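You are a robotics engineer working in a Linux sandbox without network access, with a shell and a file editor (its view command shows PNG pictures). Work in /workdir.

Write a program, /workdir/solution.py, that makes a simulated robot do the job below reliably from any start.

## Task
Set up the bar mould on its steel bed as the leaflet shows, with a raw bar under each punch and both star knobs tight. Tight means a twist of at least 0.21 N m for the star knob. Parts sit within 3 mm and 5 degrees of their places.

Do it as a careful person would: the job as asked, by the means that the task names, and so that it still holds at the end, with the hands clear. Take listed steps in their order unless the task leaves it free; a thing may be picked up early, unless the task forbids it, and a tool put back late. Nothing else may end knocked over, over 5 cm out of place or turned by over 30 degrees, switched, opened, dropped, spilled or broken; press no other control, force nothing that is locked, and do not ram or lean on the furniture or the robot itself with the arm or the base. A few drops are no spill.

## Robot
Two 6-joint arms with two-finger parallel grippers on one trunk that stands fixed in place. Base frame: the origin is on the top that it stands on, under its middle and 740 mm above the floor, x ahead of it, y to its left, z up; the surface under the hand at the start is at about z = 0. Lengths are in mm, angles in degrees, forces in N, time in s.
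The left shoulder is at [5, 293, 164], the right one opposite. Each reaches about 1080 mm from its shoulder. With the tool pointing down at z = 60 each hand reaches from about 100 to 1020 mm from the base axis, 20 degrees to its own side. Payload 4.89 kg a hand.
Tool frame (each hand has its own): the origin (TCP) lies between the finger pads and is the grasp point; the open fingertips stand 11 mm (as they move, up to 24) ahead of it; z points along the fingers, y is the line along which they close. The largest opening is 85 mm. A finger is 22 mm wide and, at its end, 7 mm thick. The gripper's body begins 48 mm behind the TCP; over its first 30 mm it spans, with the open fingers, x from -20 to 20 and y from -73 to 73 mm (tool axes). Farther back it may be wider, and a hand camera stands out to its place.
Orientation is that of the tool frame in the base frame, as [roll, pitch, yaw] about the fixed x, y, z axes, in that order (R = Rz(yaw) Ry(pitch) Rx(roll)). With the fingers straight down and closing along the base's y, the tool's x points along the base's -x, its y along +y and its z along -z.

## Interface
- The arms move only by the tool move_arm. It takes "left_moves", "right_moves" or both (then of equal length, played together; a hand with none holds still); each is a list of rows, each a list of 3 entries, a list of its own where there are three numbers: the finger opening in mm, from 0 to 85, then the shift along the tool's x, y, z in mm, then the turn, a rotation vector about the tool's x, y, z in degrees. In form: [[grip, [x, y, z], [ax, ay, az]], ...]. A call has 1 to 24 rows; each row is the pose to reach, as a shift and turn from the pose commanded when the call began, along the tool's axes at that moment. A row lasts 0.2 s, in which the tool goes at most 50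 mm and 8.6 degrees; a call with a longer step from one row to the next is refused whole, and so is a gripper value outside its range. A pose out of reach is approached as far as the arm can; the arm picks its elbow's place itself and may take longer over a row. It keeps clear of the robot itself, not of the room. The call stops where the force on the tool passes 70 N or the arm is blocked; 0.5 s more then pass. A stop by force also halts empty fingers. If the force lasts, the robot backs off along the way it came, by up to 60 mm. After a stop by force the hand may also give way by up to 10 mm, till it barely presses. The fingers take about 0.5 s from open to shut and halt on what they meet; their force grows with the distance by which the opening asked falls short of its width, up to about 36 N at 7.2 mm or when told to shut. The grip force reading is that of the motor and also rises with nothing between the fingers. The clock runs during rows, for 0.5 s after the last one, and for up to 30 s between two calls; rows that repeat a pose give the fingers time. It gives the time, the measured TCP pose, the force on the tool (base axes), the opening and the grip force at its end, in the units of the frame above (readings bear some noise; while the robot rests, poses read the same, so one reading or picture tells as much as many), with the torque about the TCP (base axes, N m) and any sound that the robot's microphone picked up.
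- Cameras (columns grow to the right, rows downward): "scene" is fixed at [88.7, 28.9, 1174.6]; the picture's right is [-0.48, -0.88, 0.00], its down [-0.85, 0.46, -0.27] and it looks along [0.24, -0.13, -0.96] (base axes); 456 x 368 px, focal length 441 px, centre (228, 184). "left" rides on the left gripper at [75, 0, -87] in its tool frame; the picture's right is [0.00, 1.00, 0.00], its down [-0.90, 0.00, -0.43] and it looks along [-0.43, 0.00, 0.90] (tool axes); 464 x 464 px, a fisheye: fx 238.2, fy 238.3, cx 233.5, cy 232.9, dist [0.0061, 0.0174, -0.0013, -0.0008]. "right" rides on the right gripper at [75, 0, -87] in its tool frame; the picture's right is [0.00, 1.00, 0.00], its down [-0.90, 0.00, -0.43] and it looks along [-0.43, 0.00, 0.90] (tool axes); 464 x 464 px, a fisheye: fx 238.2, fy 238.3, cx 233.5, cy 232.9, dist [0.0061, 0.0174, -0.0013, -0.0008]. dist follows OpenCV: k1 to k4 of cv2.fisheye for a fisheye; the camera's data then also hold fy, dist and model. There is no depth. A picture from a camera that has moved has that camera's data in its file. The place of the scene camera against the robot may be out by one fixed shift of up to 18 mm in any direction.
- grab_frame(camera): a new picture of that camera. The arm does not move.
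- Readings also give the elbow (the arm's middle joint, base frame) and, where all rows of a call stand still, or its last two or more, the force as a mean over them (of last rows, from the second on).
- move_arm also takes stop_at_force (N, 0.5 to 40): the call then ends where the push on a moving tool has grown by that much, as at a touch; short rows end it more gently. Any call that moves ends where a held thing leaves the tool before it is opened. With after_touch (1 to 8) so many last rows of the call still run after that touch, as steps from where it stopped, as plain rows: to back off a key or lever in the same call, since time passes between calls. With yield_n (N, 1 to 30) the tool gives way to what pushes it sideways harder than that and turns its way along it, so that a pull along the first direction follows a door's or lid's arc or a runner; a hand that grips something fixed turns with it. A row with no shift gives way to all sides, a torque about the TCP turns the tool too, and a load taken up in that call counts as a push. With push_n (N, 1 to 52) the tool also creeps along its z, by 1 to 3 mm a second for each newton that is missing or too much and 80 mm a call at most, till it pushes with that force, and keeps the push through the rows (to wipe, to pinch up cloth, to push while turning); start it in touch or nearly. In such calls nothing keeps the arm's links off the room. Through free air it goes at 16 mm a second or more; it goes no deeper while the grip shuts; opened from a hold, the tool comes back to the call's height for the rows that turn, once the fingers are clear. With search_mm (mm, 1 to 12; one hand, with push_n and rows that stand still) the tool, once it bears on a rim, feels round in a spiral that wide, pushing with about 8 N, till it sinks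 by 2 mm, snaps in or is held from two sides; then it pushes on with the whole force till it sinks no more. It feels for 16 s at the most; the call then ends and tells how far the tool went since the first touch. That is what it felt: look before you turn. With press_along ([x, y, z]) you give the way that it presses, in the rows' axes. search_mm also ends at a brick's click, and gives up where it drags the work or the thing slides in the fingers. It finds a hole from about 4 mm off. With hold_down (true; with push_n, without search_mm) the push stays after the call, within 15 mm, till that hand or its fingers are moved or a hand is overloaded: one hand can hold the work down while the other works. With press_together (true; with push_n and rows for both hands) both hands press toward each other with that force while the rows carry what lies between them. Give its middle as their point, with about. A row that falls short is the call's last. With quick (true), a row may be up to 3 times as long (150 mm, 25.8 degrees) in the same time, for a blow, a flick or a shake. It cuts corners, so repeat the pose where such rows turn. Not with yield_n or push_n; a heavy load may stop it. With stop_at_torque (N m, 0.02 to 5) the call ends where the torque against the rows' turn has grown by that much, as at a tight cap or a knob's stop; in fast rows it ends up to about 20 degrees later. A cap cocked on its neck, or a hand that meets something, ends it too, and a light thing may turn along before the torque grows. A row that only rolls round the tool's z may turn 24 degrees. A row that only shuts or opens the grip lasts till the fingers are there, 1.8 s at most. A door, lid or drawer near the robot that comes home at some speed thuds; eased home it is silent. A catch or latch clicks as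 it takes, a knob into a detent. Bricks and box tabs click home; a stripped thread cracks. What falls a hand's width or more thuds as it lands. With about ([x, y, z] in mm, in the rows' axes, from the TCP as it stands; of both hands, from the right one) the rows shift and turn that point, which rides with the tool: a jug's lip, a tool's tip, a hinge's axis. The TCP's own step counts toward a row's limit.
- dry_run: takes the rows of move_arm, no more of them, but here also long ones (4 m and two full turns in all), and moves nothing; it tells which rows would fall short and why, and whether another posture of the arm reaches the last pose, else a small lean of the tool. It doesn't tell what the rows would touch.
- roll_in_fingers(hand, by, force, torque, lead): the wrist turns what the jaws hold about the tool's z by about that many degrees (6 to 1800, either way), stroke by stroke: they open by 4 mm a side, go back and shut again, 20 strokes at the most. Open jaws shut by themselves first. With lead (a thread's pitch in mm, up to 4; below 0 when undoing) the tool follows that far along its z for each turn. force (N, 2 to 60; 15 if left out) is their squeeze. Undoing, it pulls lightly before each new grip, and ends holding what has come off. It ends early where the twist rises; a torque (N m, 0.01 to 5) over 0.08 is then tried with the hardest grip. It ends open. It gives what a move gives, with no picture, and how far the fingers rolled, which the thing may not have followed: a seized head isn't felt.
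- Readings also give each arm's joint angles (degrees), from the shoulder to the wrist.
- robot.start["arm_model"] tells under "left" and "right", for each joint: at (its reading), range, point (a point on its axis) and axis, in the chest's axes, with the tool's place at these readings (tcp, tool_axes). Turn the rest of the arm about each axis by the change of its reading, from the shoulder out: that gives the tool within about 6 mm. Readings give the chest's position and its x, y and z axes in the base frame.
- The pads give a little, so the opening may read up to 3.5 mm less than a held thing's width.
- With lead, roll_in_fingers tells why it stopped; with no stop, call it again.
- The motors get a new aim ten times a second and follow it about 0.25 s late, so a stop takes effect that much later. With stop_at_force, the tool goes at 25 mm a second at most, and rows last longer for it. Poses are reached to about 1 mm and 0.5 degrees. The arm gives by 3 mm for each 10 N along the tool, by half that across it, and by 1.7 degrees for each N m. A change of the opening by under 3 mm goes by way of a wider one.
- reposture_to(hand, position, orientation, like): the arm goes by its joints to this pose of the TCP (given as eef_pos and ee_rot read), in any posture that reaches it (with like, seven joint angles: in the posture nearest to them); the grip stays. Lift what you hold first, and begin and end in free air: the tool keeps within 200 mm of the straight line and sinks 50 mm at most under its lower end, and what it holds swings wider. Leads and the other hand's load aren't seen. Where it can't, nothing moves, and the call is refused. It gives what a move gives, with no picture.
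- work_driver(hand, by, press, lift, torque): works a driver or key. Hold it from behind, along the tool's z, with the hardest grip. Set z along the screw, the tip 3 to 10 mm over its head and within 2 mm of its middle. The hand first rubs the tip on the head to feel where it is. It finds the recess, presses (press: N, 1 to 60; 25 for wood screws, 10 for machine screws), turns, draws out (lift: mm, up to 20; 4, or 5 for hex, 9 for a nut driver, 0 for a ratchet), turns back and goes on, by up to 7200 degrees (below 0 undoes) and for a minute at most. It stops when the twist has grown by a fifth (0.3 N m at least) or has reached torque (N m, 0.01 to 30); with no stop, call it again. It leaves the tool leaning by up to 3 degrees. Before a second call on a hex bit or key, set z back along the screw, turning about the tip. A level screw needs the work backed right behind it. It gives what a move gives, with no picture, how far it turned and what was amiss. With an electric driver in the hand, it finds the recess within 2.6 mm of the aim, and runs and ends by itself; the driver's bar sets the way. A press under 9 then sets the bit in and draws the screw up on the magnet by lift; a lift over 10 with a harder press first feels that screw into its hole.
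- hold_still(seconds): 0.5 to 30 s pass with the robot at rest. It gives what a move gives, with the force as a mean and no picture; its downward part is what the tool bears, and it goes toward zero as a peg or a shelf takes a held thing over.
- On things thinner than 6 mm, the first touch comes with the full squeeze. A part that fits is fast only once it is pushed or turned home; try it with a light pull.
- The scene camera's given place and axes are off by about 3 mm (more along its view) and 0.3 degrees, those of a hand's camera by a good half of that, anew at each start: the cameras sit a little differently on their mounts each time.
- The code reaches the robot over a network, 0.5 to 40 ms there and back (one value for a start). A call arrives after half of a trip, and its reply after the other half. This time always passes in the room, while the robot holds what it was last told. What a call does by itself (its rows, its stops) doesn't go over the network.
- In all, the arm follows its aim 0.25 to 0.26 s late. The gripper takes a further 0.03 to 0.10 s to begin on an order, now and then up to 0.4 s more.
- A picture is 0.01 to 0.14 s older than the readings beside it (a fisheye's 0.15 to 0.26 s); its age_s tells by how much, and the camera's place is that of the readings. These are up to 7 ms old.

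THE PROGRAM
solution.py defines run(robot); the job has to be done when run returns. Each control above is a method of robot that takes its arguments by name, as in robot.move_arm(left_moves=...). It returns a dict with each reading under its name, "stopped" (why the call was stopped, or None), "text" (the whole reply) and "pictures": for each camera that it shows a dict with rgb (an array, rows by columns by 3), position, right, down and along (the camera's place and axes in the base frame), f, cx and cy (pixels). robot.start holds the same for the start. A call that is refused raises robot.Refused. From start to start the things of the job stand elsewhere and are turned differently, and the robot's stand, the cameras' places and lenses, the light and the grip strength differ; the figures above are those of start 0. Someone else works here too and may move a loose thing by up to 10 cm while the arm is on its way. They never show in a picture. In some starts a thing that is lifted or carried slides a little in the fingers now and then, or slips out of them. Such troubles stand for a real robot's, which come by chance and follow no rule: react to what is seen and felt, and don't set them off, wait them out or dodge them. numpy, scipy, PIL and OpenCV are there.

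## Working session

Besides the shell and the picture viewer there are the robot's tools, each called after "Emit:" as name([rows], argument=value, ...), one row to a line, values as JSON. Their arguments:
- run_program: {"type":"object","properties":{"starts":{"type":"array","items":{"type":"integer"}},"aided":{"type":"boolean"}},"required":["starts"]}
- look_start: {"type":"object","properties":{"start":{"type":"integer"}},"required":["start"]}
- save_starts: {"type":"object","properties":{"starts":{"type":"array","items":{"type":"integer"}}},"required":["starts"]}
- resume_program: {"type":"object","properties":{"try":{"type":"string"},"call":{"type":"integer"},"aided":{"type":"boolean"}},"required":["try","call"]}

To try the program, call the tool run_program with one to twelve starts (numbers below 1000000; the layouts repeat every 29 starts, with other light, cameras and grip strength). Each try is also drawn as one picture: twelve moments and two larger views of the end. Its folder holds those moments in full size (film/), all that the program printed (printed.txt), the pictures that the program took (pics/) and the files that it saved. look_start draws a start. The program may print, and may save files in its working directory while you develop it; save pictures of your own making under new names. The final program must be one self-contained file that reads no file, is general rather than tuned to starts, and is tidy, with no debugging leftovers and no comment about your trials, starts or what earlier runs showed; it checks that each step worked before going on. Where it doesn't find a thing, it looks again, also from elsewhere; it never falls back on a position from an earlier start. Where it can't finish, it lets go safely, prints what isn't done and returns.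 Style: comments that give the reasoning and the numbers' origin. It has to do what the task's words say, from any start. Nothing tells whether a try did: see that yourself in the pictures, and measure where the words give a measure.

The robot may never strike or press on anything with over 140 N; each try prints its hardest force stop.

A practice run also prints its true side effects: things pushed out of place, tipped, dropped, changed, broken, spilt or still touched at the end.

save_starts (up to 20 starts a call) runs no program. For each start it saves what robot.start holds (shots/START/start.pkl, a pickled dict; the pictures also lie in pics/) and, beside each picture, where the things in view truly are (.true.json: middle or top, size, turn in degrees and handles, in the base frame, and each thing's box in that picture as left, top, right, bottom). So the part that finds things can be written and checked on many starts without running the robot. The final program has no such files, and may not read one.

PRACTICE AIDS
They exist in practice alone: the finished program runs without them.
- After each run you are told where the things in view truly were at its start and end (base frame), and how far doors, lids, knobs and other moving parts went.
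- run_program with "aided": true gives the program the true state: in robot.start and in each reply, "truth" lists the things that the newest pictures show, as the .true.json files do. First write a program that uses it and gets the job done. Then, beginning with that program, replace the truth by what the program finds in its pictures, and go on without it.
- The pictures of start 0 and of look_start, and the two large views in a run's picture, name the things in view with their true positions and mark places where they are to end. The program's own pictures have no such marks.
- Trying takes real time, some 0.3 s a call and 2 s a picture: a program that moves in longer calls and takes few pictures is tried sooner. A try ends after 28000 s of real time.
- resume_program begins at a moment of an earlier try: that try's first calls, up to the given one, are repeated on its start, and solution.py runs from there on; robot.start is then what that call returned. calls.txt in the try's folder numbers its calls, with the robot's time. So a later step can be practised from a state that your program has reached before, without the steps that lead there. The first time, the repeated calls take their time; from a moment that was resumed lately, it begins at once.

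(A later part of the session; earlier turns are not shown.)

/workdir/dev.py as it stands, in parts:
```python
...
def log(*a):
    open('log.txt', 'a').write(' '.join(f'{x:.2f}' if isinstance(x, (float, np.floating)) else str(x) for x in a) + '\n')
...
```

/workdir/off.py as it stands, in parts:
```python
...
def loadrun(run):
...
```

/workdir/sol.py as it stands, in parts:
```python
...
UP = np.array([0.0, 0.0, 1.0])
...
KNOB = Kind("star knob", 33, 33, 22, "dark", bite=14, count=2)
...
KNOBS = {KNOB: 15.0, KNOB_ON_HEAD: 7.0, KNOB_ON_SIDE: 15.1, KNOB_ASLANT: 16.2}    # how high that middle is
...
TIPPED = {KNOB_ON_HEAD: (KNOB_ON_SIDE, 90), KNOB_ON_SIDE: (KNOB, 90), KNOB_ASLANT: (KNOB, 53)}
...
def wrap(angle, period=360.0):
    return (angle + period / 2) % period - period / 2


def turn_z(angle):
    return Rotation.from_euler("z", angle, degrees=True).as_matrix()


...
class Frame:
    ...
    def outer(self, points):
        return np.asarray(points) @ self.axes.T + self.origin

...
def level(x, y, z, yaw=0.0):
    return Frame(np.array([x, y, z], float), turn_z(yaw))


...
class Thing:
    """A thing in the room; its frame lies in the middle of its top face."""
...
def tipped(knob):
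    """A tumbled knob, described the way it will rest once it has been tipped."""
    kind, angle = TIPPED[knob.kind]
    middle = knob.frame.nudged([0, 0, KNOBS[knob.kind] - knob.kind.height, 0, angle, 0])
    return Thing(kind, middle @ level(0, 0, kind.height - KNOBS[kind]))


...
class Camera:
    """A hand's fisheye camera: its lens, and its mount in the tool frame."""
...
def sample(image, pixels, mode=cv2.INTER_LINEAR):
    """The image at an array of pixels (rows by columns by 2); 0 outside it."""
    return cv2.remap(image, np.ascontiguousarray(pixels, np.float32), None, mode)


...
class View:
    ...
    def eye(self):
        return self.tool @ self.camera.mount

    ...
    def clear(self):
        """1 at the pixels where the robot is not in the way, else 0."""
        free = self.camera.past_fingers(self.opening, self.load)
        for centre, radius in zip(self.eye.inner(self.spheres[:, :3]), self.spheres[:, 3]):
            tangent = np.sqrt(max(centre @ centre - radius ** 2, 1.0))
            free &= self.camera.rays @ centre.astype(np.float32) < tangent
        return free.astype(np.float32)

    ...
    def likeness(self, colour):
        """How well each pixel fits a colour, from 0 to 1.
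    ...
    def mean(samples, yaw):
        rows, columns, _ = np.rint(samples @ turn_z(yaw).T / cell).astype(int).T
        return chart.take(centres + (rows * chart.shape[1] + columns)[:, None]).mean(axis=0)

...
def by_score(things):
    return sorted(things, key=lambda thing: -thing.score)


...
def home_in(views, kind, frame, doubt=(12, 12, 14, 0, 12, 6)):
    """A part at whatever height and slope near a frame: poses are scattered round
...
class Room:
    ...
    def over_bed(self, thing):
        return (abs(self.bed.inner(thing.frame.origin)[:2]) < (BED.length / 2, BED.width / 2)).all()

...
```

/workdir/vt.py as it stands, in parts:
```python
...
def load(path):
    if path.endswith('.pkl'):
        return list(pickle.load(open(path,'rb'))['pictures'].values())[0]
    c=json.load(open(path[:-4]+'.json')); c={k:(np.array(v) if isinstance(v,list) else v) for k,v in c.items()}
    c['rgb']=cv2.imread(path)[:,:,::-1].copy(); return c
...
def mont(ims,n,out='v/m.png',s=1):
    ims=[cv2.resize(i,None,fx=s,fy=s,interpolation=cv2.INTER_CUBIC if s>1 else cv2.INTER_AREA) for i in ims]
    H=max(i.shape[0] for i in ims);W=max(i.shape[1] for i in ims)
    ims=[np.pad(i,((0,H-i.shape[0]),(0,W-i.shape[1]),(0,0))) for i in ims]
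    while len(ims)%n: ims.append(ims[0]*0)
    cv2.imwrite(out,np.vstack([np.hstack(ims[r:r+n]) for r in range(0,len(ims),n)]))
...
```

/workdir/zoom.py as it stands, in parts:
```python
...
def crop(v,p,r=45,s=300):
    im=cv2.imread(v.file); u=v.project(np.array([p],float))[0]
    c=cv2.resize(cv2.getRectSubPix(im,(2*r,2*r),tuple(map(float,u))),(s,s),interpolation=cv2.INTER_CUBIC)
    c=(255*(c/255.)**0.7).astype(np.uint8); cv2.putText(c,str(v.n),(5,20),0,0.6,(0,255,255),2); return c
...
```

```bash
cd /workdir && cat zoom.py off.py seq.py; for s in 86 92 93; do echo == $s; sed -n '/SEAT star/,$p' runs/051_start$s/log.txt | grep -E "stock star|  knob|DROP|SETB" | tail -n +1 | cut -c1-260 | awk '/DROP/{n=NR} {a[NR]=$0} END{for(i=n;i<=NR&&i<n+22;i++)print a[i]}'; grep "^.*bed .*sheet" runs/051_start$s/log.txt | sed 's/.*sheet/sheet/'; done
```

```text
from own import *
import vt,sys
def crop(v,p,r=45,s=300):
    im=cv2.imread(v.file); u=v.project(np.array([p],float))[0]
    c=cv2.resize(cv2.getRectSubPix(im,(2*r,2*r),tuple(map(float,u))),(s,s),interpolation=cv2.INTER_CUBIC)
    c=(255*(c/255.)**0.7).astype(np.uint8); cv2.putText(c,str(v.n),(5,20),0,0.6,(0,255,255),2); return c
if __name__=='__main__':
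    room,V=loadown('045_start82'); ims=[crop(V[i],(470,4,95),70) for i in (109,118,119,120,122)]
    room,V=loadown('045_start90'); ims+=[crop(V[106],(210,167,15)),crop(V[110],(226,184,15),25),crop(V[120],(226,184,15)),crop(V[121],(226,184,15),70),crop(V[160],(226,184,15))]
    vt.mont(ims,5)
from sol import *
import sol, pickle, glob, json, time
np.set_printoptions(precision=2, suppress=True, linewidth=250)
sol.log=print
def loadrun(run):
    run=sorted(glob.glob(f'runs/{run}*'))[0]
    ms=[];f=open(run+'/views.pkl','rb')
    while True:
        try: ms.append(pickle.load(f))
        except EOFError: break
    fs=sorted((f for f in glob.glob(run+'/pics/*.png') if '/000_' not in f and 'scene' not in f),key=lambda f:int(f.split('/')[-1].split('_')[0]))
    if int(run.split('/')[-1][:3])>21: fs=fs[len(fs)-len(ms):]
    room=Room(); cams={}; V=[]
    if ms[-1]['bed'] is not None: room.bed=level(*ms[-1]['bed'])
    for m,f in zip(ms,fs):
        assert m['h'] in f,f
        rgb=cv2.imread(f)[:,:,::-1].copy(); tool=pose_frame(m['pose'])
        if m['h'] not in cams:
            c=json.load(open(f[:-4]+'.json')); c['rgb']=rgb; cams[m['h']]=Camera(c,tool)
        cams[m['h']].mount=Frame(*m['mount'])
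        v=View(rgb,cams[m['h']],tool,min(m['width'],85),m['spheres'],room); v.file=f; v.n=len(V); V.append(v)
    room.corner,room.sheet=find_corner(V[:8]),find_leaflet(V[:8])
    return room,V
def show(V,idx,n=4,s=1):
    import vt; vt.mont([cv2.imread(V[i].file) for i in idx],n,s=s)
import sys,glob,cv2,numpy as np,re,json
r=sys.argv[1]
fs=sorted(glob.glob(f'runs/{r}/pics/*.png'),key=lambda f:int(re.findall(r'(\d+)_\w+\.png',f)[0]))
if len(sys.argv)==2:
    print(' '.join(f"{i}{f.split('_')[-1][0]}:{int(json.load(open(f[:-3]+'json'))['position'][2])}" for i,f in enumerate(fs)))
else:
    ims=[]
    for i in eval(sys.argv[2]):
        im=cv2.resize(cv2.imread(fs[i])[20:380,50:414],None,fx=1,fy=1); cv2.putText(im,str(i),(5,20),0,0.7,(0,255,255),2); ims.append(im)
    while len(ims)%4: ims.append(0*ims[0])
    cv2.imwrite('v/seq.png',np.vstack([np.hstack(ims[i:i+4]) for i in range(0,len(ims),4)]))
== 86
  DROP t [ 432.76 -264.25  103.31]
SETBACK forced drop
stock star knob [(580, -281, 21, 8, 0.53)]
<212><213><214><215>  knob [466.16  27.41  41.38] 43.88 [(2, 464.7, 24.1, 75.9, 161, 0.21), (1, 471.9, 19.8, 65.9, 46, 0.21), (3, 458.5, 26.2, 77.9, 100, 0.2), (0, 461.8, 15.6, 65.9, 83, 0.17)]
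  knob [ 474.74 -132.29   44.2 ] 14.06 [(3, 482.1, -135.5, 48.1, -29, 0.29), (2, 481.6, -135.3, 46.1, -36, 0.25), (0, 477.1, -135.0, 36.1, 21, 0.2), (1, 481.6, -139.8, 36.1, 100, 0.17)]
  knob [336.14 -52.65  20.97] 94.01 [(2, 349.4, -55.3, 126.0, 121, 0.16), (3, 342.8, -49.6, 128.0, 154, 0.1), (1, 337.7, -53.3, 116.0, 76, 0.08), (0, 339.8, -55.8, 116.0, -168, 0.08)]
  knob [487.71 -66.52  69.48] 81.98 [(3, 477.0, -65.4, 116.0, -36, 0.15), (2, 487.4, -62.0, 114.0, -80, 0.14), (1, 483.0, -73.2, 104.0, 117, 0.11), (0, 488.2, -64.5, 104.0, 31, 0.1)]
<216><217><218><219>  knob [ 581.8  -280.75   20.95] 32.55 [(2, 583.6, -281.2, 64.6, -36, 0.19), (3, 584.4, -280.6, 66.6, 135, 0.19), (1, 582.2, -286.7, 54.6, -172, 0.18), (0, 579.1, -279.6, 54.6, 68, 0.17)]
<220><221>  knob [  69.78 -340.84   20.  ] 0.00 [(1, 70.6, -342.3, 22.0, 70, 0.15), (2, 65.5, -342.5, 32.0, 29, 0.15), (0, 62.2, -342.7, 22.0, 93, 0.14), (3, 69.8, -339.3, 34.0, 102, 0.14)]
SETBACK no star knob was found within reach
stock star knob [(580, -281, 21, 5, 0.57)]
<239><240><241><242>  knob [ 471.32 -131.97   45.32] 14.06 [(3, 482.9, -135.7, 48.1, -27, 0.28), (2, 478.3, -135.6, 46.1, -166, 0.24), (1, 482.8, -139.4, 36.1, -96, 0.19), (0, 477.8, -135.5, 36.1, 165, 0.18)]
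  knob [468.26   3.    41.46] 13.90 [(3, 474.0, 6.2, 47.9, 37, 0.28), (2, 474.3, 6.6, 45.9, 47, 0.23), (1, 475.0, 9.4, 35.9, -93, 0.18), (0, 469.6, 4.7, 35.9, 138, 0.18)]
  knob [483.33 -67.3   73.89] 81.98 [(2, 468.9, -69.8, 114.0, -41, 0.17), (0, 467.8, -70.0, 104.0, 54, 0.15), (3, 472.3, -64.0, 116.0, 34, 0.14), (1, 470.7, -64.7, 104.0, 156, 0.14)]
  knob [379.71  26.93  34.41] 43.90 [(2, 372.0, 27.5, 75.9, 20, 0.25), (1, 380.6, 35.8, 65.9, -79, 0.22), (3, 376.5, 28.6, 77.9, 100, 0.21), (0, 381.9, 32.4, 65.9, 174, 0.19)]
<243><244><245><246>  knob [ 581.83 -280.39   20.  ] 32.55 [(2, 583.5, -280.6, 64.6, -36, 0.19), (1, 580.4, -277.1, 54.6, -162, 0.19), (3, 579.2, -279.8, 66.6, 17, 0.18), (0, 578.9, -279.9, 54.6, 100, 0.16)]
<247><248>  knob [  61.31 -342.65   21.03] 0.00 [(2, 53.8, -343.7, 32.0, 30, 0.15), (3, 58.2, -343.6, 34.0, 156, 0.14), (1, 62.8, -341.8, 22.0, -59, 0.13), (0, 61.7, -342.1, 22.0, 95, 0.13)]
SETBACK no star knob was found within reach
stock star knob [(580, -281, 21, 6, 0.52)]
<266><267><268><269>  knob [471.67  19.39  59.46] 43.88 [(1, 471.9, 19.3, 65.9, 45, 0.24), (2, 464.9, 13.1, 75.9, 163, 0.21), (3, 460.2, 15.8, 77.9, 46, 0.2), (0, 462.3, 14.0, 65.9, 72, 0.17)]
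  knob [ 470.12 -132.47   43.8 ] 14.06 [(3, 481.4, -135.3, 48.1, -27, 0.28), (2, 477.3, -135.5, 46.1, -163, 0.24), (0, 481.7, -136.1, 36.1, 76, 0.19), (1, 486.0, -141.3, 36.1, 97, 0.18)]
  knob [489.75 -63.45  63.69] 81.98 [(3, 478.5, -63.8, 116.0, 28, 0.16), (2, 489.7, -60.4, 114.0, 101, 0.13), (0, 488.4, -64.5, 104.0, -38, 0.1), (1, 493.0, -65.7, 104.0, 67, 0.1)]
sheet [566. -58.   0.] -90.00 [762 546]
== 92
  DROP m [473.83  66.13 158.92]
SETBACK forced drop
stock star knob [(50, 195, 22, 22, 0.76), (65, -328, 22, 0, 0.2)]
<154><155><156><157>  knob [494.31 115.1   21.17] 13.81 [(3, 492.1, 109.7, 47.8, 31, 0.27), (2, 487.0, 108.7, 45.8, 168, 0.24), (0, 484.8, 111.6, 35.8, 161, 0.21), (1, 491.8, 113.6, 35.8, -109, 0.21)]
  knob [511.68 -84.01  20.37] 14.00 [(3, 508.1, -79.5, 48.0, -22, 0.27), (2, 504.3, -81.3, 46.0, 45, 0.21), (1, 507.7, -84.0, 36.0, 49, 0.2), (0, 500.3, -83.9, 36.0, -85, 0.19)]
  knob [496.55 -51.27  48.69] 13.98 [(3, 506.2, -55.6, 48.0, -24, 0.27), (2, 500.9, -55.7, 46.0, -157, 0.23), (1, 507.9, -59.7, 36.0, -28, 0.19), (0, 505.9, -56.4, 36.0, -135, 0.19)]
  knob [350.41  -0.09  69.53] 82.11 [(3, 359.3, 3.7, 116.1, 179, 0.14), (2, 353.6, 3.2, 114.1, 82, 0.12), (0, 355.6, -2.5, 104.1, 143, 0.1), (1, 351.4, -2.1, 104.1, 28, 0.1)]
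<158><159>  knob [  62.99 -344.02   20.17] 0.00 [(2, 71.2, -343.4, 32.0, 30, 0.18), (1, 74.2, -348.1, 22.0, 168, 0.15), (0, 63.0, -343.6, 22.0, -180, 0.14), (3, 63.1, -342.8, 34.0, 33, 0.13)]
SETBACK no star knob was found within reach
stock star knob [(537, 29, 21, 27, 0.45), (82, -333, 22, 0, 0.24)]
<173><174><175><176>  knob [493.53 109.83  20.  ] 13.82 [(3, 491.8, 109.2, 47.8, 31, 0.28), (2, 489.5, 108.9, 45.8, 178, 0.23), (1, 491.4, 113.7, 35.8, -111, 0.23), (0, 489.4, 110.6, 35.8, 70, 0.19)]
  knob [498.76 -51.48  46.54] 13.98 [(3, 506.0, -55.5, 48.0, -26, 0.26), (2, 500.7, -55.4, 46.0, -158, 0.22), (0, 505.9, -56.4, 36.0, 152, 0.2), (1, 507.1, -59.5, 36.0, -28, 0.19)]
  knob [358.4   21.44  21.32] 94.08 [(2, 364.5, 27.3, 126.1, 90, 0.11), (3, 364.7, 26.3, 128.1, -5, 0.09), (1, 358.7, 33.2, 116.1, -1, 0.07), (0, 361.3, 33.5, 116.1, -108, 0.07)]
  knob [488.29  80.31  45.6 ] 13.85 [(3, 494.3, 85.3, 47.9, 34, 0.25), (2, 491.2, 83.7, 45.9, -141, 0.21), (0, 491.6, 84.5, 35.9, 0, 0.2), (1, 494.2, 89.1, 35.9, 180, 0.19)]
<177><178>  knob [  62.83 -343.79   21.84] 0.00 [(2, 64.0, -339.4, 32.0, 92, 0.18), (1, 73.8, -348.8, 22.0, -114, 0.17), (0, 63.1, -343.5, 22.0, 115, 0.17), (3, 65.0, -342.6, 34.0, -104, 0.17)]
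<179><180><181><182>  knob [540.53  28.73  20.13] 0.00 [(3, 540.9, 25.6, 34.0, -34, 0.34), (2, 540.7, 29.3, 32.0, 113, 0.3), (0, 540.5, 29.3, 22.0, 12, 0.27), (1, 538.8, 29.6, 22.0, -13, 0.26)]
SETBACK no star knob was found within reach
stock star knob [(76, -333, 22, 0, 0.22)]
<202><203><204><205>  knob [485.17 110.97  35.66] 43.82 [(2, 481.6, 111.5, 75.8, 168, 0.21), (1, 490.0, 103.1, 65.8, -155, 0.2), (3, 480.5, 101.2, 77.8, 88, 0.18), (0, 489.5, 94.9, 65.8, 13, 0.17)]
  knob [498.71 -51.88  46.4 ] 13.98 [(3, 506.4, -55.8, 48.0, -25, 0.27), (2, 506.2, -56.2, 46.0, -34, 0.22), (0, 505.9, -56.1, 36.0, 152, 0.2), (1, 507.6, -59.8, 36.0, 116, 0.19)]
  knob [360.97  24.85  57.44] 14.08 [(2, 358.5, 22.0, 46.1, 117, 0.19), (3, 359.7, 21.0, 48.1, -144, 0.18), (0, 360.2, 19.4, 36.1, 22, 0.15), (1, 361.8, 24.3, 36.1, -124, 0.15)]
  knob [498.83 -51.85  46.62] 13.98 [(3, 506.1, -55.8, 48.0, -25, 0.27), (2, 500.8, -55.7, 46.0, -157, 0.24), (0, 506.0, -56.2, 36.0, 8, 0.2), (1, 507.5, -59.8, 36.0, 44, 0.19)]
sheet [566.  -8.   0.] -90.00 [765 597]
== 93
  DROP t [ 283.37 -244.73  117.39]
SETBACK forced drop
stock star knob [(277, -213, 21, 5, 0.53), (84, -340, 21, 0, 0.33)]
<184><185><186><187>  knob [505.18 -38.44  45.01] 14.01 [(3, 511.1, -42.8, 48.0, -37, 0.27), (2, 510.9, -43.1, 46.0, -47, 0.23), (0, 510.9, -43.7, 36.0, 0, 0.19), (1, 511.9, -47.9, 36.0, 108, 0.18)]
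  knob [516.67  95.06  51.8 ] 13.99 [(3, 520.2, 99.1, 48.0, 25, 0.25), (2, 518.7, 98.2, 46.0, 39, 0.22), (0, 518.8, 98.6, 36.0, 65, 0.19), (1, 521.1, 102.6, 36.0, -34, 0.17)]
  knob [374.73  56.32  20.52] 94.00 [(3, 384.3, 56.0, 128.0, 150, 0.13), (2, 383.6, 57.5, 126.0, 87, 0.11), (0, 380.3, 50.5, 116.0, -30, 0.09), (1, 377.6, 53.6, 116.0, 72, 0.09)]
  knob [391.64 124.21  50.77] 43.99 [(2, 390.7, 127.6, 76.0, 15, 0.26), (1, 392.9, 124.2, 66.0, 135, 0.22), (3, 391.9, 121.3, 78.0, 158, 0.21), (0, 391.8, 115.7, 66.0, -114, 0.19)]
<188><189><190><191>  knob [ 276.76 -211.28   22.73] 0.00 [(3, 280.4, -212.9, 34.0, -13, 0.35), (2, 276.3, -212.2, 32.0, 172, 0.34), (1, 276.4, -215.5, 22.0, -19, 0.3), (0, 276.7, -211.3, 22.0, 65, 0.29)]
SETBACK the fingers missed the star knob
stock star knob [(278, -208, 21, -2, 0.57)]
<214><215><216><217>  knob [504.94 -38.26  45.74] 14.01 [(3, 511.4, -43.0, 48.0, -33, 0.29), (2, 511.6, -43.6, 46.0, -42, 0.26), (0, 511.0, -44.1, 36.0, 144, 0.2), (1, 511.6, -47.1, 36.0, -108, 0.2)]
  knob [378.06  50.52  20.  ] 94.00 [(3, 385.7, 40.2, 128.0, 92, 0.17), (2, 383.9, 57.0, 126.0, 94, 0.12), (0, 380.2, 66.1, 116.0, 41, 0.1), (1, 377.1, 54.2, 116.0, 1, 0.08)]
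  knob [514.36 124.28  35.55] 43.98 [(2, 510.7, 120.2, 76.0, 159, 0.23), (1, 518.0, 112.2, 66.0, 114, 0.2), (3, 511.7, 114.5, 78.0, 64, 0.2), (0, 515.7, 110.0, 66.0, -126, 0.17)]
  knob [379.64 130.86  22.24] 13.99 [(2, 395.0, 131.2, 46.0, 5, 0.28), (3, 377.2, 122.8, 48.0, 173, 0.28), (1, 381.6, 128.1, 36.0, -124, 0.26), (0, 387.8, 132.7, 36.0, -119, 0.25)]
<218><219><220><221>  knob [ 278.66 -206.67   25.55] 0.00 [(2, 281.2, -207.8, 32.0, -29, 0.34), (3, 280.6, -207.8, 34.0, -14, 0.33), (1, 277.8, -209.7, 22.0, -79, 0.3), (0, 280.7, -207.0, 22.0, 12, 0.26)]
<222><223>  knob [  65.85 -345.81   20.  ] 0.00 [(1, 65.9, -346.8, 22.0, -90, 0.14), (2, 73.4, -344.1, 32.0, 29, 0.14), (3, 66.9, -343.8, 34.0, 104, 0.13), (0, 65.6, -344.9, 22.0, -49, 0.13)]
SETBACK no star knob was found within reach
stock star knob [(278, -208, 21, 0, 0.55)]
<244><245><246><247>  knob [503.97 -36.91  48.91] 14.01 [(3, 511.5, -43.4, 48.0, -33, 0.26), (2, 508.6, -42.5, 46.0, 143, 0.23), (0, 510.7, -43.8, 36.0, -144, 0.19), (1, 512.3, -49.5, 36.0, 37, 0.18)]
  knob [513.85 122.52  38.69] 43.98 [(3, 506.2, 119.6, 78.0, 93, 0.23), (2, 507.9, 121.2, 76.0, 176, 0.23), (1, 518.1, 111.7, 66.0, -177, 0.2), (0, 516.0, 112.6, 66.0, 85, 0.19)]
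  knob [376.36  51.34  20.  ] 94.00 [(2, 384.3, 44.7, 126.0, 85, 0.17), (3, 383.9, 56.5, 128.0, 76, 0.12), (0, 379.9, 51.9, 116.0, 41, 0.09), (1, 377.5, 56.5, 116.0, 141, 0.09)]
  knob [384.79 117.34  48.14] 43.99 [(2, 390.0, 115.2, 76.0, 12, 0.25), (1, 382.5, 120.6, 66.0, -154, 0.23), (3, 395.4, 117.4, 78.0, 128, 0.22), (0, 384.4, 117.3, 66.0, 25, 0.2)]
sheet [558.  24.   0.] -90.00 [765 645]
```

```bash
cd /workdir && cat > t32.py <<'E'
from zoom import *
ims=[]
for run,n,p in (('051_start92',182,(539,28,14)),('051_start93',191,(277,-212,14)),('051_start93',221,(278,-207,14))):
    room,V=loadrun(run); ims+=[crop(v,p,28) for v in V[n-3:n+1]]
room,V=loadrun('050_start90'); ims+=[crop(v,(199,-227,14),28) for v in V[136:140]]
vt.mont(ims,4)
E
OMP_NUM_THREADS=1 timeout 570 python3 t32.py; cat vt.py | head -30
```

```text
import cv2, numpy as np, pickle, json, glob, os
def load(path):
    if path.endswith('.pkl'):
        return list(pickle.load(open(path,'rb'))['pictures'].values())[0]
    c=json.load(open(path[:-4]+'.json')); c={k:(np.array(v) if isinstance(v,list) else v) for k,v in c.items()}
    c['rgb']=cv2.imread(path)[:,:,::-1].copy(); return c
def proj(c,P):
    d=np.asarray(P,float)-c['position']
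    x,y,z=d@c['right'],d@c['down'],d@c['along']
    if 'dist' not in c: return np.stack([c['cx']+c['f']*x/z,c['cy']+c['f']*y/z],-1)
    r=np.hypot(x,y)+1e-9; t=np.arctan2(r,z); k=c['dist']
    s=t*(1+k[0]*t**2+k[1]*t**4+k[2]*t**6+k[3]*t**8)/r
    return np.stack([c['cx']+c['f']*x*s,c['cy']+c['fy']*y*s],-1)
def ortho(c,ctr,yaw,z,w,h,res=0.25,grid=10):
    a=np.radians(yaw);u=np.array([np.cos(a),np.sin(a),0]);v=np.array([-np.sin(a),np.cos(a),0])
    X,Y=np.meshgrid(np.arange(-w/2,w/2,res),-np.arange(-h/2,h/2,res))
    P=np.array([ctr[0],ctr[1],z])+X[...,None]*u+Y[...,None]*v
    q=proj(c,P).astype(np.float32)
    im=cv2.remap(c['rgb'],q[...,0],q[...,1],cv2.INTER_CUBIC)[:,:,::-1].copy()
    if grid:
        for g in np.arange(-(w//2//grid)*grid,w/2,grid):
            x=int(round((g+w/2)/res)); cv2.line(im,(x,0),(x,8),(0,255,0)); cv2.putText(im,str(int(g)),(x-8,20),0,.35,(0,160,0))
            for g2 in np.arange(-(h//2//grid)*grid,h/2,grid):
                y=int(round((h/2-g2)/res)); cv2.circle(im,(x,y),1,(0,255,0),-1)
        for g2 in np.arange(-(h//2//grid)*grid,h/2,grid):
            y=int(round((h/2-g2)/res)); cv2.putText(im,str(int(g2)),(0,y+4),0,.35,(0,160,0))
    return im
def mont(ims,n,out='v/m.png',s=1):
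    ims=[cv2.resize(i,None,fx=s,fy=s,interpolation=cv2.INTER_CUBIC if s>1 else cv2.INTER_AREA) for i in ims]
    H=max(i.shape[0] for i in ims);W=max(i.shape[1] for i in ims)
```

View /workdir/v/m.png

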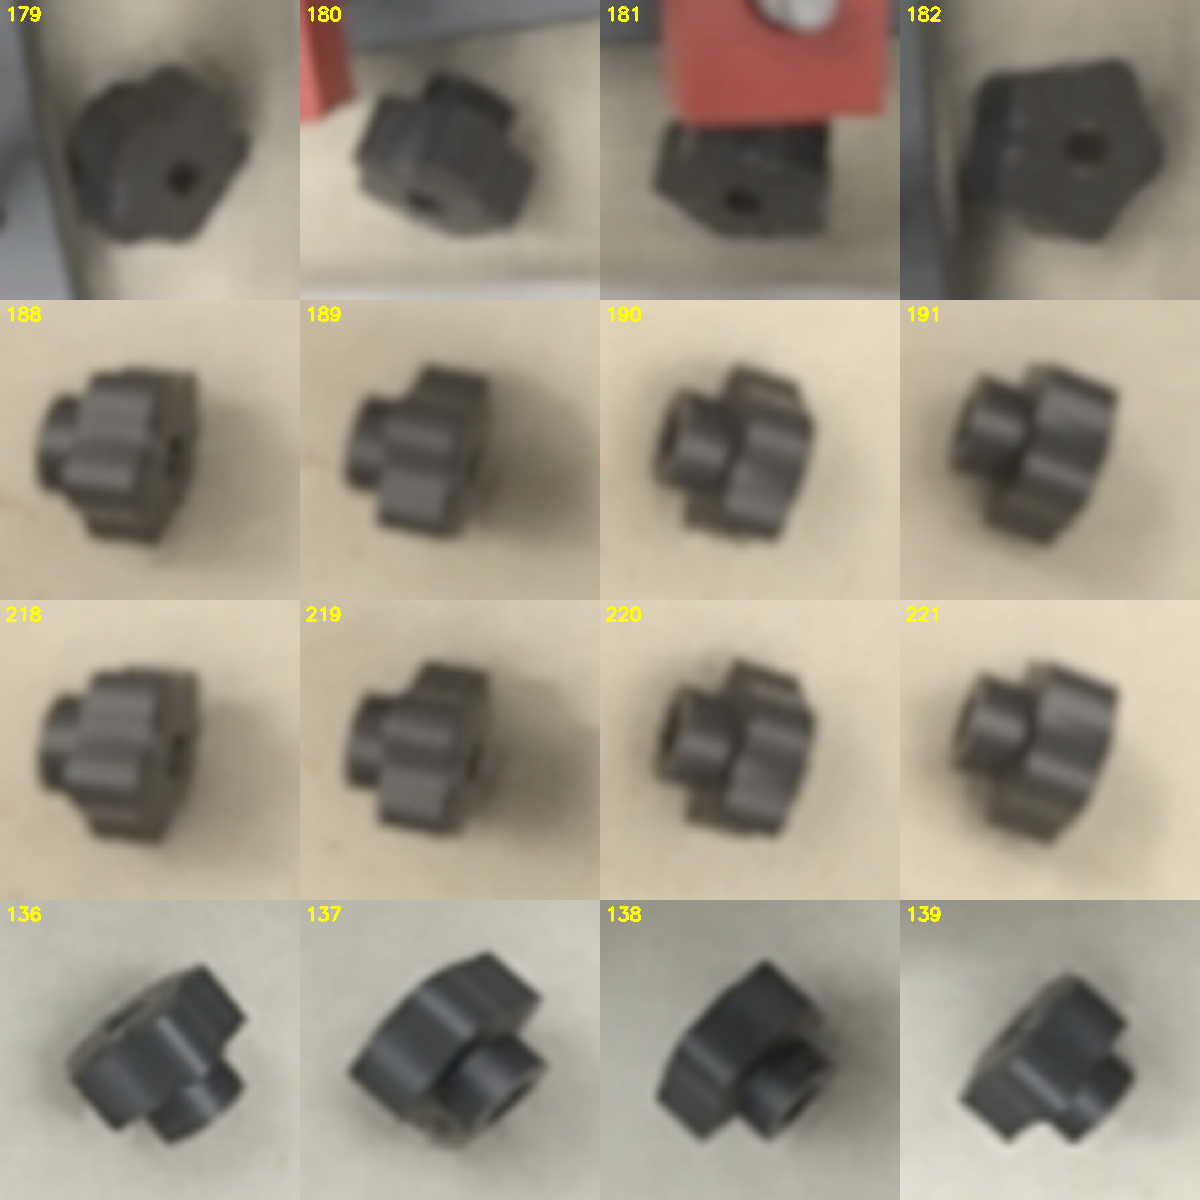

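```bash
cd /workdir && cat > t33.py <<'E'
# collect close view sets of dropped knobs from run 051 (and shadows), keep them small
from zoom import *
import re
sets=[]
for run in sorted(glob.glob('runs/051_*')):
    room,V=loadrun(run[5:]); L=open(run+'/log.txt').read().split('\n'); seen=[]
    for l in L:
        m=re.match(r'((?:<\d+>)+)  knob \[\s*([-\d.]+)\s+([-\d.]+)\s+([-\d.]+)\s*\] ([\d.]+) (.*)',l)
        if not m: continue
        idx=[int(i) for i in re.findall(r'\d+',m[1])][-4:]; p=np.array([float(m[i]) for i in (2,3,4)])
        if room.over_bed(Thing(KNOB,level(*p))): continue
        if any(dist(p[:2],q)<4 for q in seen) and p[0]<150: continue
        seen.append(p[:2]); vs=[V[i] for i in idx]
        for v in vs: v.chart=v.likeness('black'); v.clear
        sets.append((run[-2:],idx[-1],p,eval(m[6])[:2],[(v.camera.focal,v.camera.centre,v.camera.bend,v.eye,v.chart.astype(np.float16),v.clear>0,v.file) for v in vs]))
        for v in vs: v.__dict__.pop('tones',0); v.__dict__.pop('balanced',0)
        print(len(sets)-1,*sets[-1][:2],[(a,b,c,e,f) for a,b,c,d,e,f in sets[-1][3]])
    del V
pickle.dump(sets,open('knobs.pkl','wb'))
E
OMP_NUM_THREADS=1 timeout 570 python3 t33.py | tr -d ' ' | paste - - | cut -c1-170
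```

```text
082126[(2,344.7,-143.4,110,0.38),(3,346.5,-142.1,20,0.36)]	182156[(2,345.2,-143.2,106,0.35),(3,345.7,-142.1,19,0.32)]
282158[(2,71.2,-343.8,31,0.18),(1,75.1,-347.9,29,0.16)]	382164[(2,250.7,0.3,-89,0.44),(3,252.1,-1.0,-10,0.3)]
482170[(0,200.9,-149.6,-134,0.62),(2,200.4,-149.9,-169,0.44)]	582191[(2,344.7,-143.3,110,0.38),(3,346.1,-142.1,20,0.34)]
682197[(2,300.0,-175.1,81,0.36),(3,301.0,-174.2,74,0.29)]	782203[(2,302.7,-174.8,93,0.35),(0,301.8,-173.5,23,0.3)]
882209[(0,200.4,-176.0,-118,0.61),(2,200.2,-176.5,-85,0.44)]	982238[(3,361.3,-223.3,47,0.52),(2,362.0,-222.2,100,0.42)]
1082244[(0,325.9,-200.0,91,0.59),(3,326.7,-200.9,-52,0.41)]	1186125[(1,396.2,-205.5,1,0.66),(3,397.6,-200.1,138,0.4)]
1286153[(1,396.1,-205.5,-1,0.63),(3,397.3,-199.9,136,0.38)]	1386159[(0,275.1,-150.0,-45,0.65),(2,275.2,-150.4,-81,0.45)]
1486180[(1,396.0,-205.5,-71,0.67),(3,397.5,-200.0,137,0.39)]	1586186[(2,275.7,-224.5,-45,0.47),(3,277.2,-224.5,49,0.32)]
1686192[(0,200.2,-199.4,83,0.65),(2,200.5,-200.1,-98,0.49)]	1786219[(2,583.6,-281.2,-36,0.19),(3,584.4,-280.6,135,0.19)]
1886221[(1,70.6,-342.3,70,0.15),(2,65.5,-342.5,29,0.15)]	1986246[(2,583.5,-280.6,-36,0.19),(1,580.4,-277.1,-162,0.19)]
2086248[(2,53.8,-343.7,30,0.15),(3,58.2,-343.6,156,0.14)]	2186273[(3,584.0,-280.2,134,0.2),(1,581.5,-286.8,118,0.19)]
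2286300[(2,583.6,-281.2,-37,0.19),(3,583.4,-280.3,132,0.19)]	2386324[(1,580.7,-277.6,-90,0.21),(3,576.9,-280.7,-35,0.2)]
2486350[(1,580.6,-277.7,-87,0.21),(3,576.5,-280.4,-36,0.21)]	2586352[(2,65.2,-336.5,37,0.16),(1,61.1,-341.0,-55,0.15)]
2690162[(2,461.6,-370.6,-171,0.36),(3,462.9,-371.5,-46,0.33)]	2790168[(2,294.9,-224.8,-145,0.36),(3,294.6,-225.3,-90,0.34)]
2890174[(2,250.6,-124.2,179,0.38),(3,250.0,-123.0,120,0.35)]	2990180[(3,209.7,-201.2,4,0.46),(2,210.6,-201.2,-47,0.4)]
3090186[(0,225.2,-198.9,-46,0.62),(2,224.9,-199.4,-83,0.45)]	3190210[(1,274.3,-6.4,-147,0.56),(2,287.6,-8.6,-57,0.4)]
3290216[(2,200.4,-124.9,135,0.45),(3,200.5,-123.1,48,0.32)]	3390222[(0,199.7,-174.8,64,0.65),(2,199.1,-175.1,172,0.47)]
3490245[(1,217.9,-213.1,161,0.61),(3,218.5,-211.6,-130,0.32)]	3590274[(1,218.1,-213.1,18,0.64),(3,216.9,-212.2,-59,0.3)]
3690301[(1,195.7,-187.2,115,0.64),(3,195.6,-186.9,58,0.3)]	3790307[(2,200.3,-125.6,135,0.46),(3,200.2,-124.0,53,0.33)]
3890313[(0,201.2,-176.2,-9,0.65),(2,200.6,-176.6,173,0.44)]	3991127[(2,299.2,-192.0,-36,0.38),(3,299.0,-192.4,-85,0.35)]
4091186[(0,301.8,124.2,-79,0.5),(2,300.6,123.8,-117,0.38)]	4191209[(0,411.5,-271.2,-43,0.6),(2,411.3,-270.6,137,0.43)]
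4292125[(2,245.9,-160.5,75,0.39),(3,247.8,-159.4,-6,0.33)]	4392131[(0,200.4,-175.6,-81,0.54),(2,200.8,-175.0,97,0.4)]
4492159[(2,71.2,-343.4,30,0.18),(1,74.2,-348.1,168,0.15)]	4592182[(3,540.9,25.6,-34,0.34),(2,540.7,29.3,113,0.3)]
4692211[(3,541.3,25.7,-34,0.33),(0,541.1,29.4,-130,0.27)]	4792238[(3,540.8,25.5,-33,0.33),(2,540.2,29.4,111,0.3)]
4892269[(3,541.1,26.0,-33,0.33),(0,540.9,29.2,-58,0.29)]	4992298[(3,541.2,25.6,-35,0.33),(0,541.0,29.2,13,0.29)]
5092325[(3,540.9,25.3,-34,0.32),(2,539.5,29.7,109,0.28)]	5192352[(2,77.1,-341.5,62,0.16),(1,61.0,-345.5,124,0.14)]
5292356[(3,540.9,25.5,-34,0.32),(0,540.9,29.0,14,0.28)]	5393125[(0,321.2,-181.8,-6,0.48),(2,321.6,-181.5,33,0.38)]
5493156[(1,389.0,-141.0,-68,0.42),(3,389.3,-140.5,37,0.3)]	5593162[(2,275.2,-123.8,1,0.34),(3,276.4,-123.1,94,0.27)]
5693168[(0,224.7,-124.5,3,0.47),(2,225.3,-124.7,-33,0.38)]	5793191[(3,280.4,-212.9,-13,0.35),(2,276.3,-212.2,172,0.34)]
5893221[(2,281.2,-207.8,-29,0.34),(3,280.6,-207.8,-14,0.33)]	5993223[(1,65.9,-346.8,-90,0.14),(2,73.4,-344.1,29,0.14)]
6093251[(2,281.5,-208.0,-29,0.35),(3,281.0,-207.8,-14,0.35)]	6193253[(2,75.5,-340.3,67,0.14),(1,77.9,-343.1,137,0.13)]
6293281[(2,281.3,-207.9,-29,0.34),(3,280.7,-207.7,-13,0.33)]	6393311[(2,281.1,-208.2,-29,0.35),(3,280.7,-207.8,-13,0.33)]
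6493341[(2,229.3,-174.2,-38,0.33),(3,228.8,-173.9,-25,0.33)]	6593343[(2,80.8,-341.3,64,0.13),(1,74.3,-345.7,-34,0.13)]
6693371[(3,229.0,-173.0,-20,0.33),(2,229.2,-173.6,-38,0.32)]	6794126[(1,284.0,-147.6,-110,0.44),(0,283.5,-147.4,0,0.3)]
6894132[(2,225.1,-25.1,-134,0.34),(3,223.4,-24.9,138,0.25)]	6994138[(0,200.4,-199.2,-165,0.49),(2,200.0,-199.6,-130,0.36)]
7094171[(2,426.3,200.4,45,0.34),(3,425.4,203.3,136,0.31)]	7194177[(0,301.8,197.5,-128,0.47),(2,305.1,198.6,-26,0.35)]
7294200[(3,264.9,-205.7,95,0.37),(2,264.4,-203.7,141,0.35)]	7394206[(0,226.0,-199.7,63,0.49),(2,228.4,-202.2,-67,0.38)]
7495128[(2,420.5,-243.9,107,0.38),(3,420.7,-243.1,40,0.36)]	7595155[(2,498.9,-31.1,157,0.35),(3,502.0,-31.3,34,0.3)]
7695159[(1,509.7,-40.8,47,0.58),(3,508.6,-40.4,148,0.29)]	7795178[(3,508.9,-35.7,47,0.43),(1,483.3,-27.9,-21,0.3)]
7895230[(2,498.0,-25.8,157,0.35),(1,501.9,-28.5,-175,0.35)]	7995234[(1,508.7,-34.0,117,0.5),(3,505.8,-33.9,105,0.3)]
8095260[(2,503.6,-31.5,162,0.49),(3,507.0,-32.8,-137,0.46)]	8195266[(1,385.9,-100.9,-148,0.55),(3,385.6,-101.0,163,0.28)]
8295272[(2,249.8,-124.4,-180,0.43),(3,248.9,-122.8,82,0.29)]	8395278[(0,201.3,-200.5,-38,0.59),(2,201.8,-200.8,-4,0.41)]
8495308[(1,512.2,-143.8,-81,0.55),(3,510.5,-141.6,100,0.29)]	8595314[(1,499.7,-148.9,-162,0.54),(3,499.7,-148.8,77,0.29)]
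8695320[(2,325.6,-149.8,-180,0.41),(3,324.6,-148.0,93,0.29)]	8795326[(0,202.1,-200.0,31,0.58),(2,201.9,-200.6,-150,0.42)]
```

```bash
cd /workdir && cat > t34.py <<'E'
from sol import *
import sol,pickle,time,sys
from scipy.optimize import minimize
np.set_printoptions(precision=2,suppress=True,linewidth=200)
class Vw:
    def __init__(s,focal,centre,bend,eye,chart,clear,file):
        s.focal,s.centre,s.bend,s.mount,s.eye,s.chart,s.clear,s.file=focal,centre,bend,eye,eye,chart.astype(np.float32),clear.astype(np.float32),file
    project=Camera.project
    def likeness(s,c): return s.chart
S=pickle.load(open('knobs.pkl','rb'))
def views(i): return [Vw(*v) for v in S[i][4]]
P=[0,12,9,10,7]
def rims(kind):
    if kind in TIPPED:
        after=tipped(Thing(kind,level(0,0,0))); return after.frame.outer(rims(after.kind))
    top,hh,nr,la,lr=P
    ring = np.array([turn_z(angle+9)[:, 0] for angle in range(0, 360, 18)])
    lobes = np.array([turn_z(angle // 72 * 72 + 36)[:, 0] for angle in range(0, 360, 18)])
    head=la*lobes+lr*ring; neck=nr*ring
    return np.array([[*(head-top*UP),*(head-hh*UP)],[*(neck-hh*UP),*(neck-22*UP)]])
def rim_scores(views, charts, kind, poses):
    ways = np.array([turn_z(angle)[:2, 0] for angle in np.arange(0, 360, 9)])
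    probes, outward = ways[::2].T, np.tile(ways[1::2], (2, 1))
    axes = Rotation.from_euler("xyz", poses[:, 3:], degrees=True).as_matrix()
    votes = weights = 0
    R=rims(kind)
    for view, chart in zip(views, charts):
        solids = [view.project(r @ axes.transpose(0, 2, 1) + poses[:, None, :3]) for r in R]
        for pixels, other in (solids, solids[::-1]):
            corners = np.take_along_axis(pixels, (pixels @ probes).argmax(axis=1)[..., None], axis=1)
            sides = np.roll(corners, -1, axis=1) - corners
            rim = np.hstack([corners + 0.25 * sides, corners + 0.75 * sides])
            near, wide = (sample(chart, rim - reach * outward) - sample(chart, rim + reach * outward) for reach in (1, 3))
            weight = (np.tile(np.linalg.norm(sides, axis=2), 2) * sample(view.clear, rim + 3 * outward)
                      * (rim @ probes > (other @ probes).max(axis=1, keepdims=True)).any(axis=2))
            votes = votes + (weight * near / (np.maximum(abs(near), abs(wide)) + 0.05)).sum(axis=1)
            weights = weights + weight.sum(axis=1)
    return votes / (weights + 50)
sol.rim_scores=rim_scores
K=list(KNOBS)
def loc(i):
    vs=views(i); x,y,_=S[i][2]
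    return by_score([home_in(vs,k,level(x,y,k.height),(3,3,0,0,0,90)) for k in K])
def show(i,ways): print(i,S[i][0],[(K.index(k.kind),*k.frame.origin[:2].round(1).tolist(),round(k.frame.yaw),round(float(k.score),2)) for k in ways[:2]])
if __name__=='__main__':
    T=[]
    for i in (0,3,4,9,11,15,26,32,39,42,57,68,72,84):
        t=time.time(); w=loc(i); show(i,w); T.append((views(i),w[0]))
    print(time.time()-t)
    for it in range(3):
        def f(p):
            P[:]=p; return -np.mean([rim_scores(vs,[v.chart for v in vs],t.kind,np.array([[*t.frame.origin,0,0,t.frame.yaw]]))[0] for vs,t in T])
        r=minimize(f,np.array(P,float),method='Nelder-Mead',options=dict(initial_simplex=np.vstack([P,P+np.eye(5)*0.7]),maxfev=120)); P[:]=r.x; print(r.x,r.fun)
        T=[(vs,home_in(vs,t.kind,t.frame,(1,1,0,0,0,5))) for vs,t in T]
    print([(K.index(t.kind),round(float(t.score),2)) for _,t in T])
E
OMP_NUM_THREADS=1 timeout 570 python3 t34.py
```

```text
0 82 [(2, 344.9, -143.7, 107, 0.51), (3, 344.6, -143.8, -154, 0.36)]
3 82 [(2, 250.5, 0.7, -88, 0.62), (3, 250.7, 2.2, -100, 0.37)]
4 82 [(0, 201.0, -149.7, -58, 0.56), (3, 201.4, -150.1, -133, 0.4)]
9 82 [(3, 360.7, -223.9, 48, 0.55), (2, 360.6, -223.9, 54, 0.4)]
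11 86 [(1, 396.1, -205.4, 2, 0.64), (3, 399.4, -201.6, -31, 0.33)]
15 86 [(2, 275.4, -224.4, -45, 0.64), (3, 274.5, -224.1, -53, 0.38)]
26 90 [(2, 462.9, -369.3, -128, 0.55), (0, 463.7, -370.2, -35, 0.36)]
32 90 [(2, 200.7, -125.3, 135, 0.63), (3, 202.1, -126.3, 146, 0.36)]
39 91 [(3, 297.5, -191.4, -31, 0.42), (0, 297.4, -191.0, -67, 0.37)]
42 92 [(2, 246.1, -161.2, 74, 0.53), (3, 246.0, -160.9, 79, 0.39)]
57 93 [(2, 278.5, -214.5, 71, 0.44), (3, 279.0, -213.8, -25, 0.36)]
68 94 [(2, 225.8, -24.8, -134, 0.51), (3, 227.5, -23.5, -146, 0.29)]
72 94 [(3, 264.7, -206.3, 93, 0.44), (0, 264.7, -205.6, 159, 0.35)]
84 95 [(1, 512.1, -143.9, -153, 0.57), (3, 511.7, -142.4, 99, 0.32)]
4.010984659194946
[ 0.34 12.27  8.9  10.39  6.1 ] -0.5913738234810589
[ 0.53 12.37  8.9  10.62  5.84] -0.6116101020300289
[ 0.73 12.58  8.77 10.99  5.52] -0.6165726067450524
[(2, 0.53), (2, 0.69), (0, 0.72), (3, 0.71), (1, 0.71), (2, 0.66), (2, 0.6), (2, 0.66), (3, 0.47), (2, 0.63), (2, 0.47), (2, 0.57), (3, 0.57), (1, 0.7)]
```

```bash
cd /workdir && cat > t35.py <<'E'
from t34 import *
P[:]=eval(sys.argv[1])
for i in (0,1,2,6,7,17,18,26,27,28,29,39,45,47,55,57,58,64,70,72,74,75,76,77,78,79,80):
    w=loc(i); print(i,[(K.index(k.kind),round(k.frame.yaw),round(float(k.score),2)) for k in w[:2]],w[0].frame.origin[:2].round())
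E
(OMP_NUM_THREADS=1 timeout 570 python3 t35.py "[0.5,12.5,9,10,6.7]" > v/a.txt &  OMP_NUM_THREADS=1 timeout 570 python3 t35.py "[0.5,12.5,9,11,5.6]" > v/b.txt; wait); paste v/a.txt v/b.txt
```

```text
0 [(2, 104, 0.53), (3, 22, 0.37)] [ 345. -143.]	0 [(2, 105, 0.53), (0, -142, 0.38)] [ 346. -143.]
1 [(2, 105, 0.53), (3, 20, 0.38)] [ 345. -143.]	1 [(2, 107, 0.52), (0, 76, 0.39)] [ 345. -143.]
2 [(2, 43, 0.26), (0, -36, 0.23)] [  74. -343.]	2 [(2, 43, 0.26), (0, -34, 0.22)] [  74. -343.]
6 [(2, 85, 0.5), (3, -18, 0.35)] [ 300. -175.]	6 [(2, 88, 0.49), (3, -21, 0.36)] [ 298. -175.]
7 [(2, 94, 0.52), (3, 81, 0.35)] [ 301. -175.]	7 [(2, 90, 0.51), (0, -19, 0.36)] [ 301. -175.]
17 [(3, -58, 0.43), (0, 47, 0.39)] [ 582. -283.]	17 [(3, -58, 0.43), (0, 119, 0.39)] [ 581. -283.]
18 [(2, 81, 0.45), (0, -36, 0.22)] [  74. -352.]	18 [(2, 41, 0.28), (0, -28, 0.26)] [  71. -340.]
26 [(2, -128, 0.6), (0, -107, 0.38)] [ 463. -370.]	26 [(2, -127, 0.6), (0, 57, 0.38)] [ 463. -370.]
27 [(3, -143, 0.44), (0, 120, 0.41)] [ 296. -225.]	27 [(3, -143, 0.44), (0, 104, 0.43)] [ 296. -225.]
28 [(3, 178, 0.45), (0, 6, 0.43)] [ 251. -124.]	28 [(0, 150, 0.45), (3, 178, 0.44)] [ 252. -124.]
29 [(3, 4, 0.6), (0, -66, 0.42)] [ 209. -201.]	29 [(3, 4, 0.62), (0, 6, 0.44)] [ 209. -201.]
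39 [(3, -32, 0.46), (0, -67, 0.42)] [ 298. -192.]	39 [(3, -32, 0.45), (0, -70, 0.43)] [ 298. -192.]
45 [(3, -33, 0.39), (0, 103, 0.35)] [541.  27.]	45 [(3, -34, 0.38), (0, -113, 0.36)] [541.  27.]
47 [(3, -29, 0.39), (0, -41, 0.34)] [541.  27.]	47 [(3, -29, 0.39), (0, 175, 0.35)] [542.  27.]
55 [(2, 1, 0.52), (3, 3, 0.31)] [ 275. -125.]	55 [(2, 0, 0.53), (3, 3, 0.32)] [ 275. -125.]
57 [(2, 71, 0.46), (3, -25, 0.38)] [ 278. -214.]	57 [(2, 73, 0.47), (3, -26, 0.37)] [ 278. -214.]
58 [(2, 74, 0.46), (3, -24, 0.38)] [ 279. -209.]	58 [(2, 74, 0.46), (3, -26, 0.38)] [ 279. -209.]
64 [(2, 59, 0.46), (3, -35, 0.38)] [ 227. -174.]	64 [(2, 60, 0.47), (3, -35, 0.38)] [ 227. -174.]
70 [(2, 45, 0.51), (3, 34, 0.35)] [425. 201.]	70 [(2, 45, 0.51), (3, 34, 0.37)] [425. 201.]
72 [(3, 93, 0.51), (0, 87, 0.39)] [ 265. -206.]	72 [(3, 94, 0.54), (0, -129, 0.41)] [ 264. -206.]
74 [(3, 108, 0.42), (0, -86, 0.41)] [ 420. -245.]	74 [(0, 67, 0.43), (3, 109, 0.42)] [ 420. -245.]
75 [(1, -131, 0.26), (2, 80, 0.23)] [484. -31.]	75 [(0, -135, 0.63), (2, 138, 0.44)] [507. -38.]
76 [(1, 47, 0.63), (3, -178, 0.3)] [510. -41.]	76 [(1, -25, 0.68), (3, 162, 0.31)] [510. -41.]
77 [(0, 151, 0.58), (2, 147, 0.43)] [508. -38.]	77 [(0, 9, 0.63), (2, -151, 0.26)] [508. -38.]
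78 [(0, -65, 0.56), (3, 157, 0.53)] [506. -31.]	78 [(0, -137, 0.61), (2, 64, 0.25)] [506. -31.]
79 [(1, -174, 0.58), (3, 159, 0.29)] [509. -34.]	79 [(1, 44, 0.61), (3, 162, 0.31)] [509. -34.]
80 [(0, -129, 0.56), (3, 52, 0.55)] [506. -31.]	80 [(0, -60, 0.61), (3, 163, 0.57)] [506. -31.]
```

```bash
cd /workdir && cat > t36.py <<'E'
from t34 import *
P[:]=[0.5,12.5,9,10,6.7]
for i in eval(sys.argv[1]):
    vs=views(i); ch=[v.chart for v in vs]; x,y,_=S[i][2]; rng=np.random.default_rng(0)
    best=np.array([[x,y,14,0,60,0]]*40,float)
    for st in range(22):
        q=np.vstack([best,np.tile(best,(20,1))+0.83**st*rng.normal(size=(800,6))*[2,2,1.5,100,25,25]])
        R=Rotation.from_euler('ZYZ',q[:,3:],degrees=True)
        poses=np.hstack([q[:,:3]+6*R.as_matrix()[:,:,2],R.as_euler('xyz',degrees=True)])
        s=rim_scores(vs,ch,KNOB,poses); best=q[np.argsort(-s)[:40]]
    b=best[0]; print(i,b[:3].round(1),round(wrap(b[3])),'tilt',round(b[4]),'spin',round(wrap(b[5],72)),round(float(s.max()),2),flush=True)
E
(OMP_NUM_THREADS=1 timeout 570 python3 t36.py "(0,3,6,9,17,27,28,29)" > v/a.txt &  OMP_NUM_THREADS=1 timeout 570 python3 t36.py "(39,45,57,72,74,15,4,11)" > v/b.txt; wait); cat v/a.txt v/b.txt
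```

```text
0 [ 345.1 -142.4   15.7] 105 tilt 91 spin -36 0.68
3 [250.8  -0.6  16. ] -89 tilt 89 spin 3 0.69
6 [ 299.1 -174.    15.4] 86 tilt 92 spin -35 0.67
9 [ 361.7 -222.8   17. ] 47 tilt 56 spin 3 0.68
17 [ 582.2 -283.8   17.4] -57 tilt 54 spin 33 0.59
27 [ 295.  -224.9   16.9] -147 tilt 58 spin 34 0.65
28 [ 250.5 -124.3   17.3] 179 tilt 58 spin -35 0.66
29 [ 210.2 -201.    17.5] 5 tilt 57 spin -1 0.65
39 [ 298.5 -192.3   17.2] -33 tilt 58 spin -32 0.66
45 [542.4  27.   17.2] -20 tilt 53 spin -20 0.47
57 [ 278.3 -212.7   16. ] 74 tilt 89 spin 34 0.54
72 [ 264.4 -205.    16.4] 93 tilt 58 spin 0 0.53
74 [ 420.2 -244.    16.8] 104 tilt 60 spin 34 0.62
15 [ 276.1 -225.4   16.8] -44 tilt 89 spin 1 0.74
4 [ 201.  -149.6   15.6] 31 tilt -2 spin -20 0.67
11 [ 396.1 -205.6    7.5] 32 tilt -5 spin 5 0.72
```

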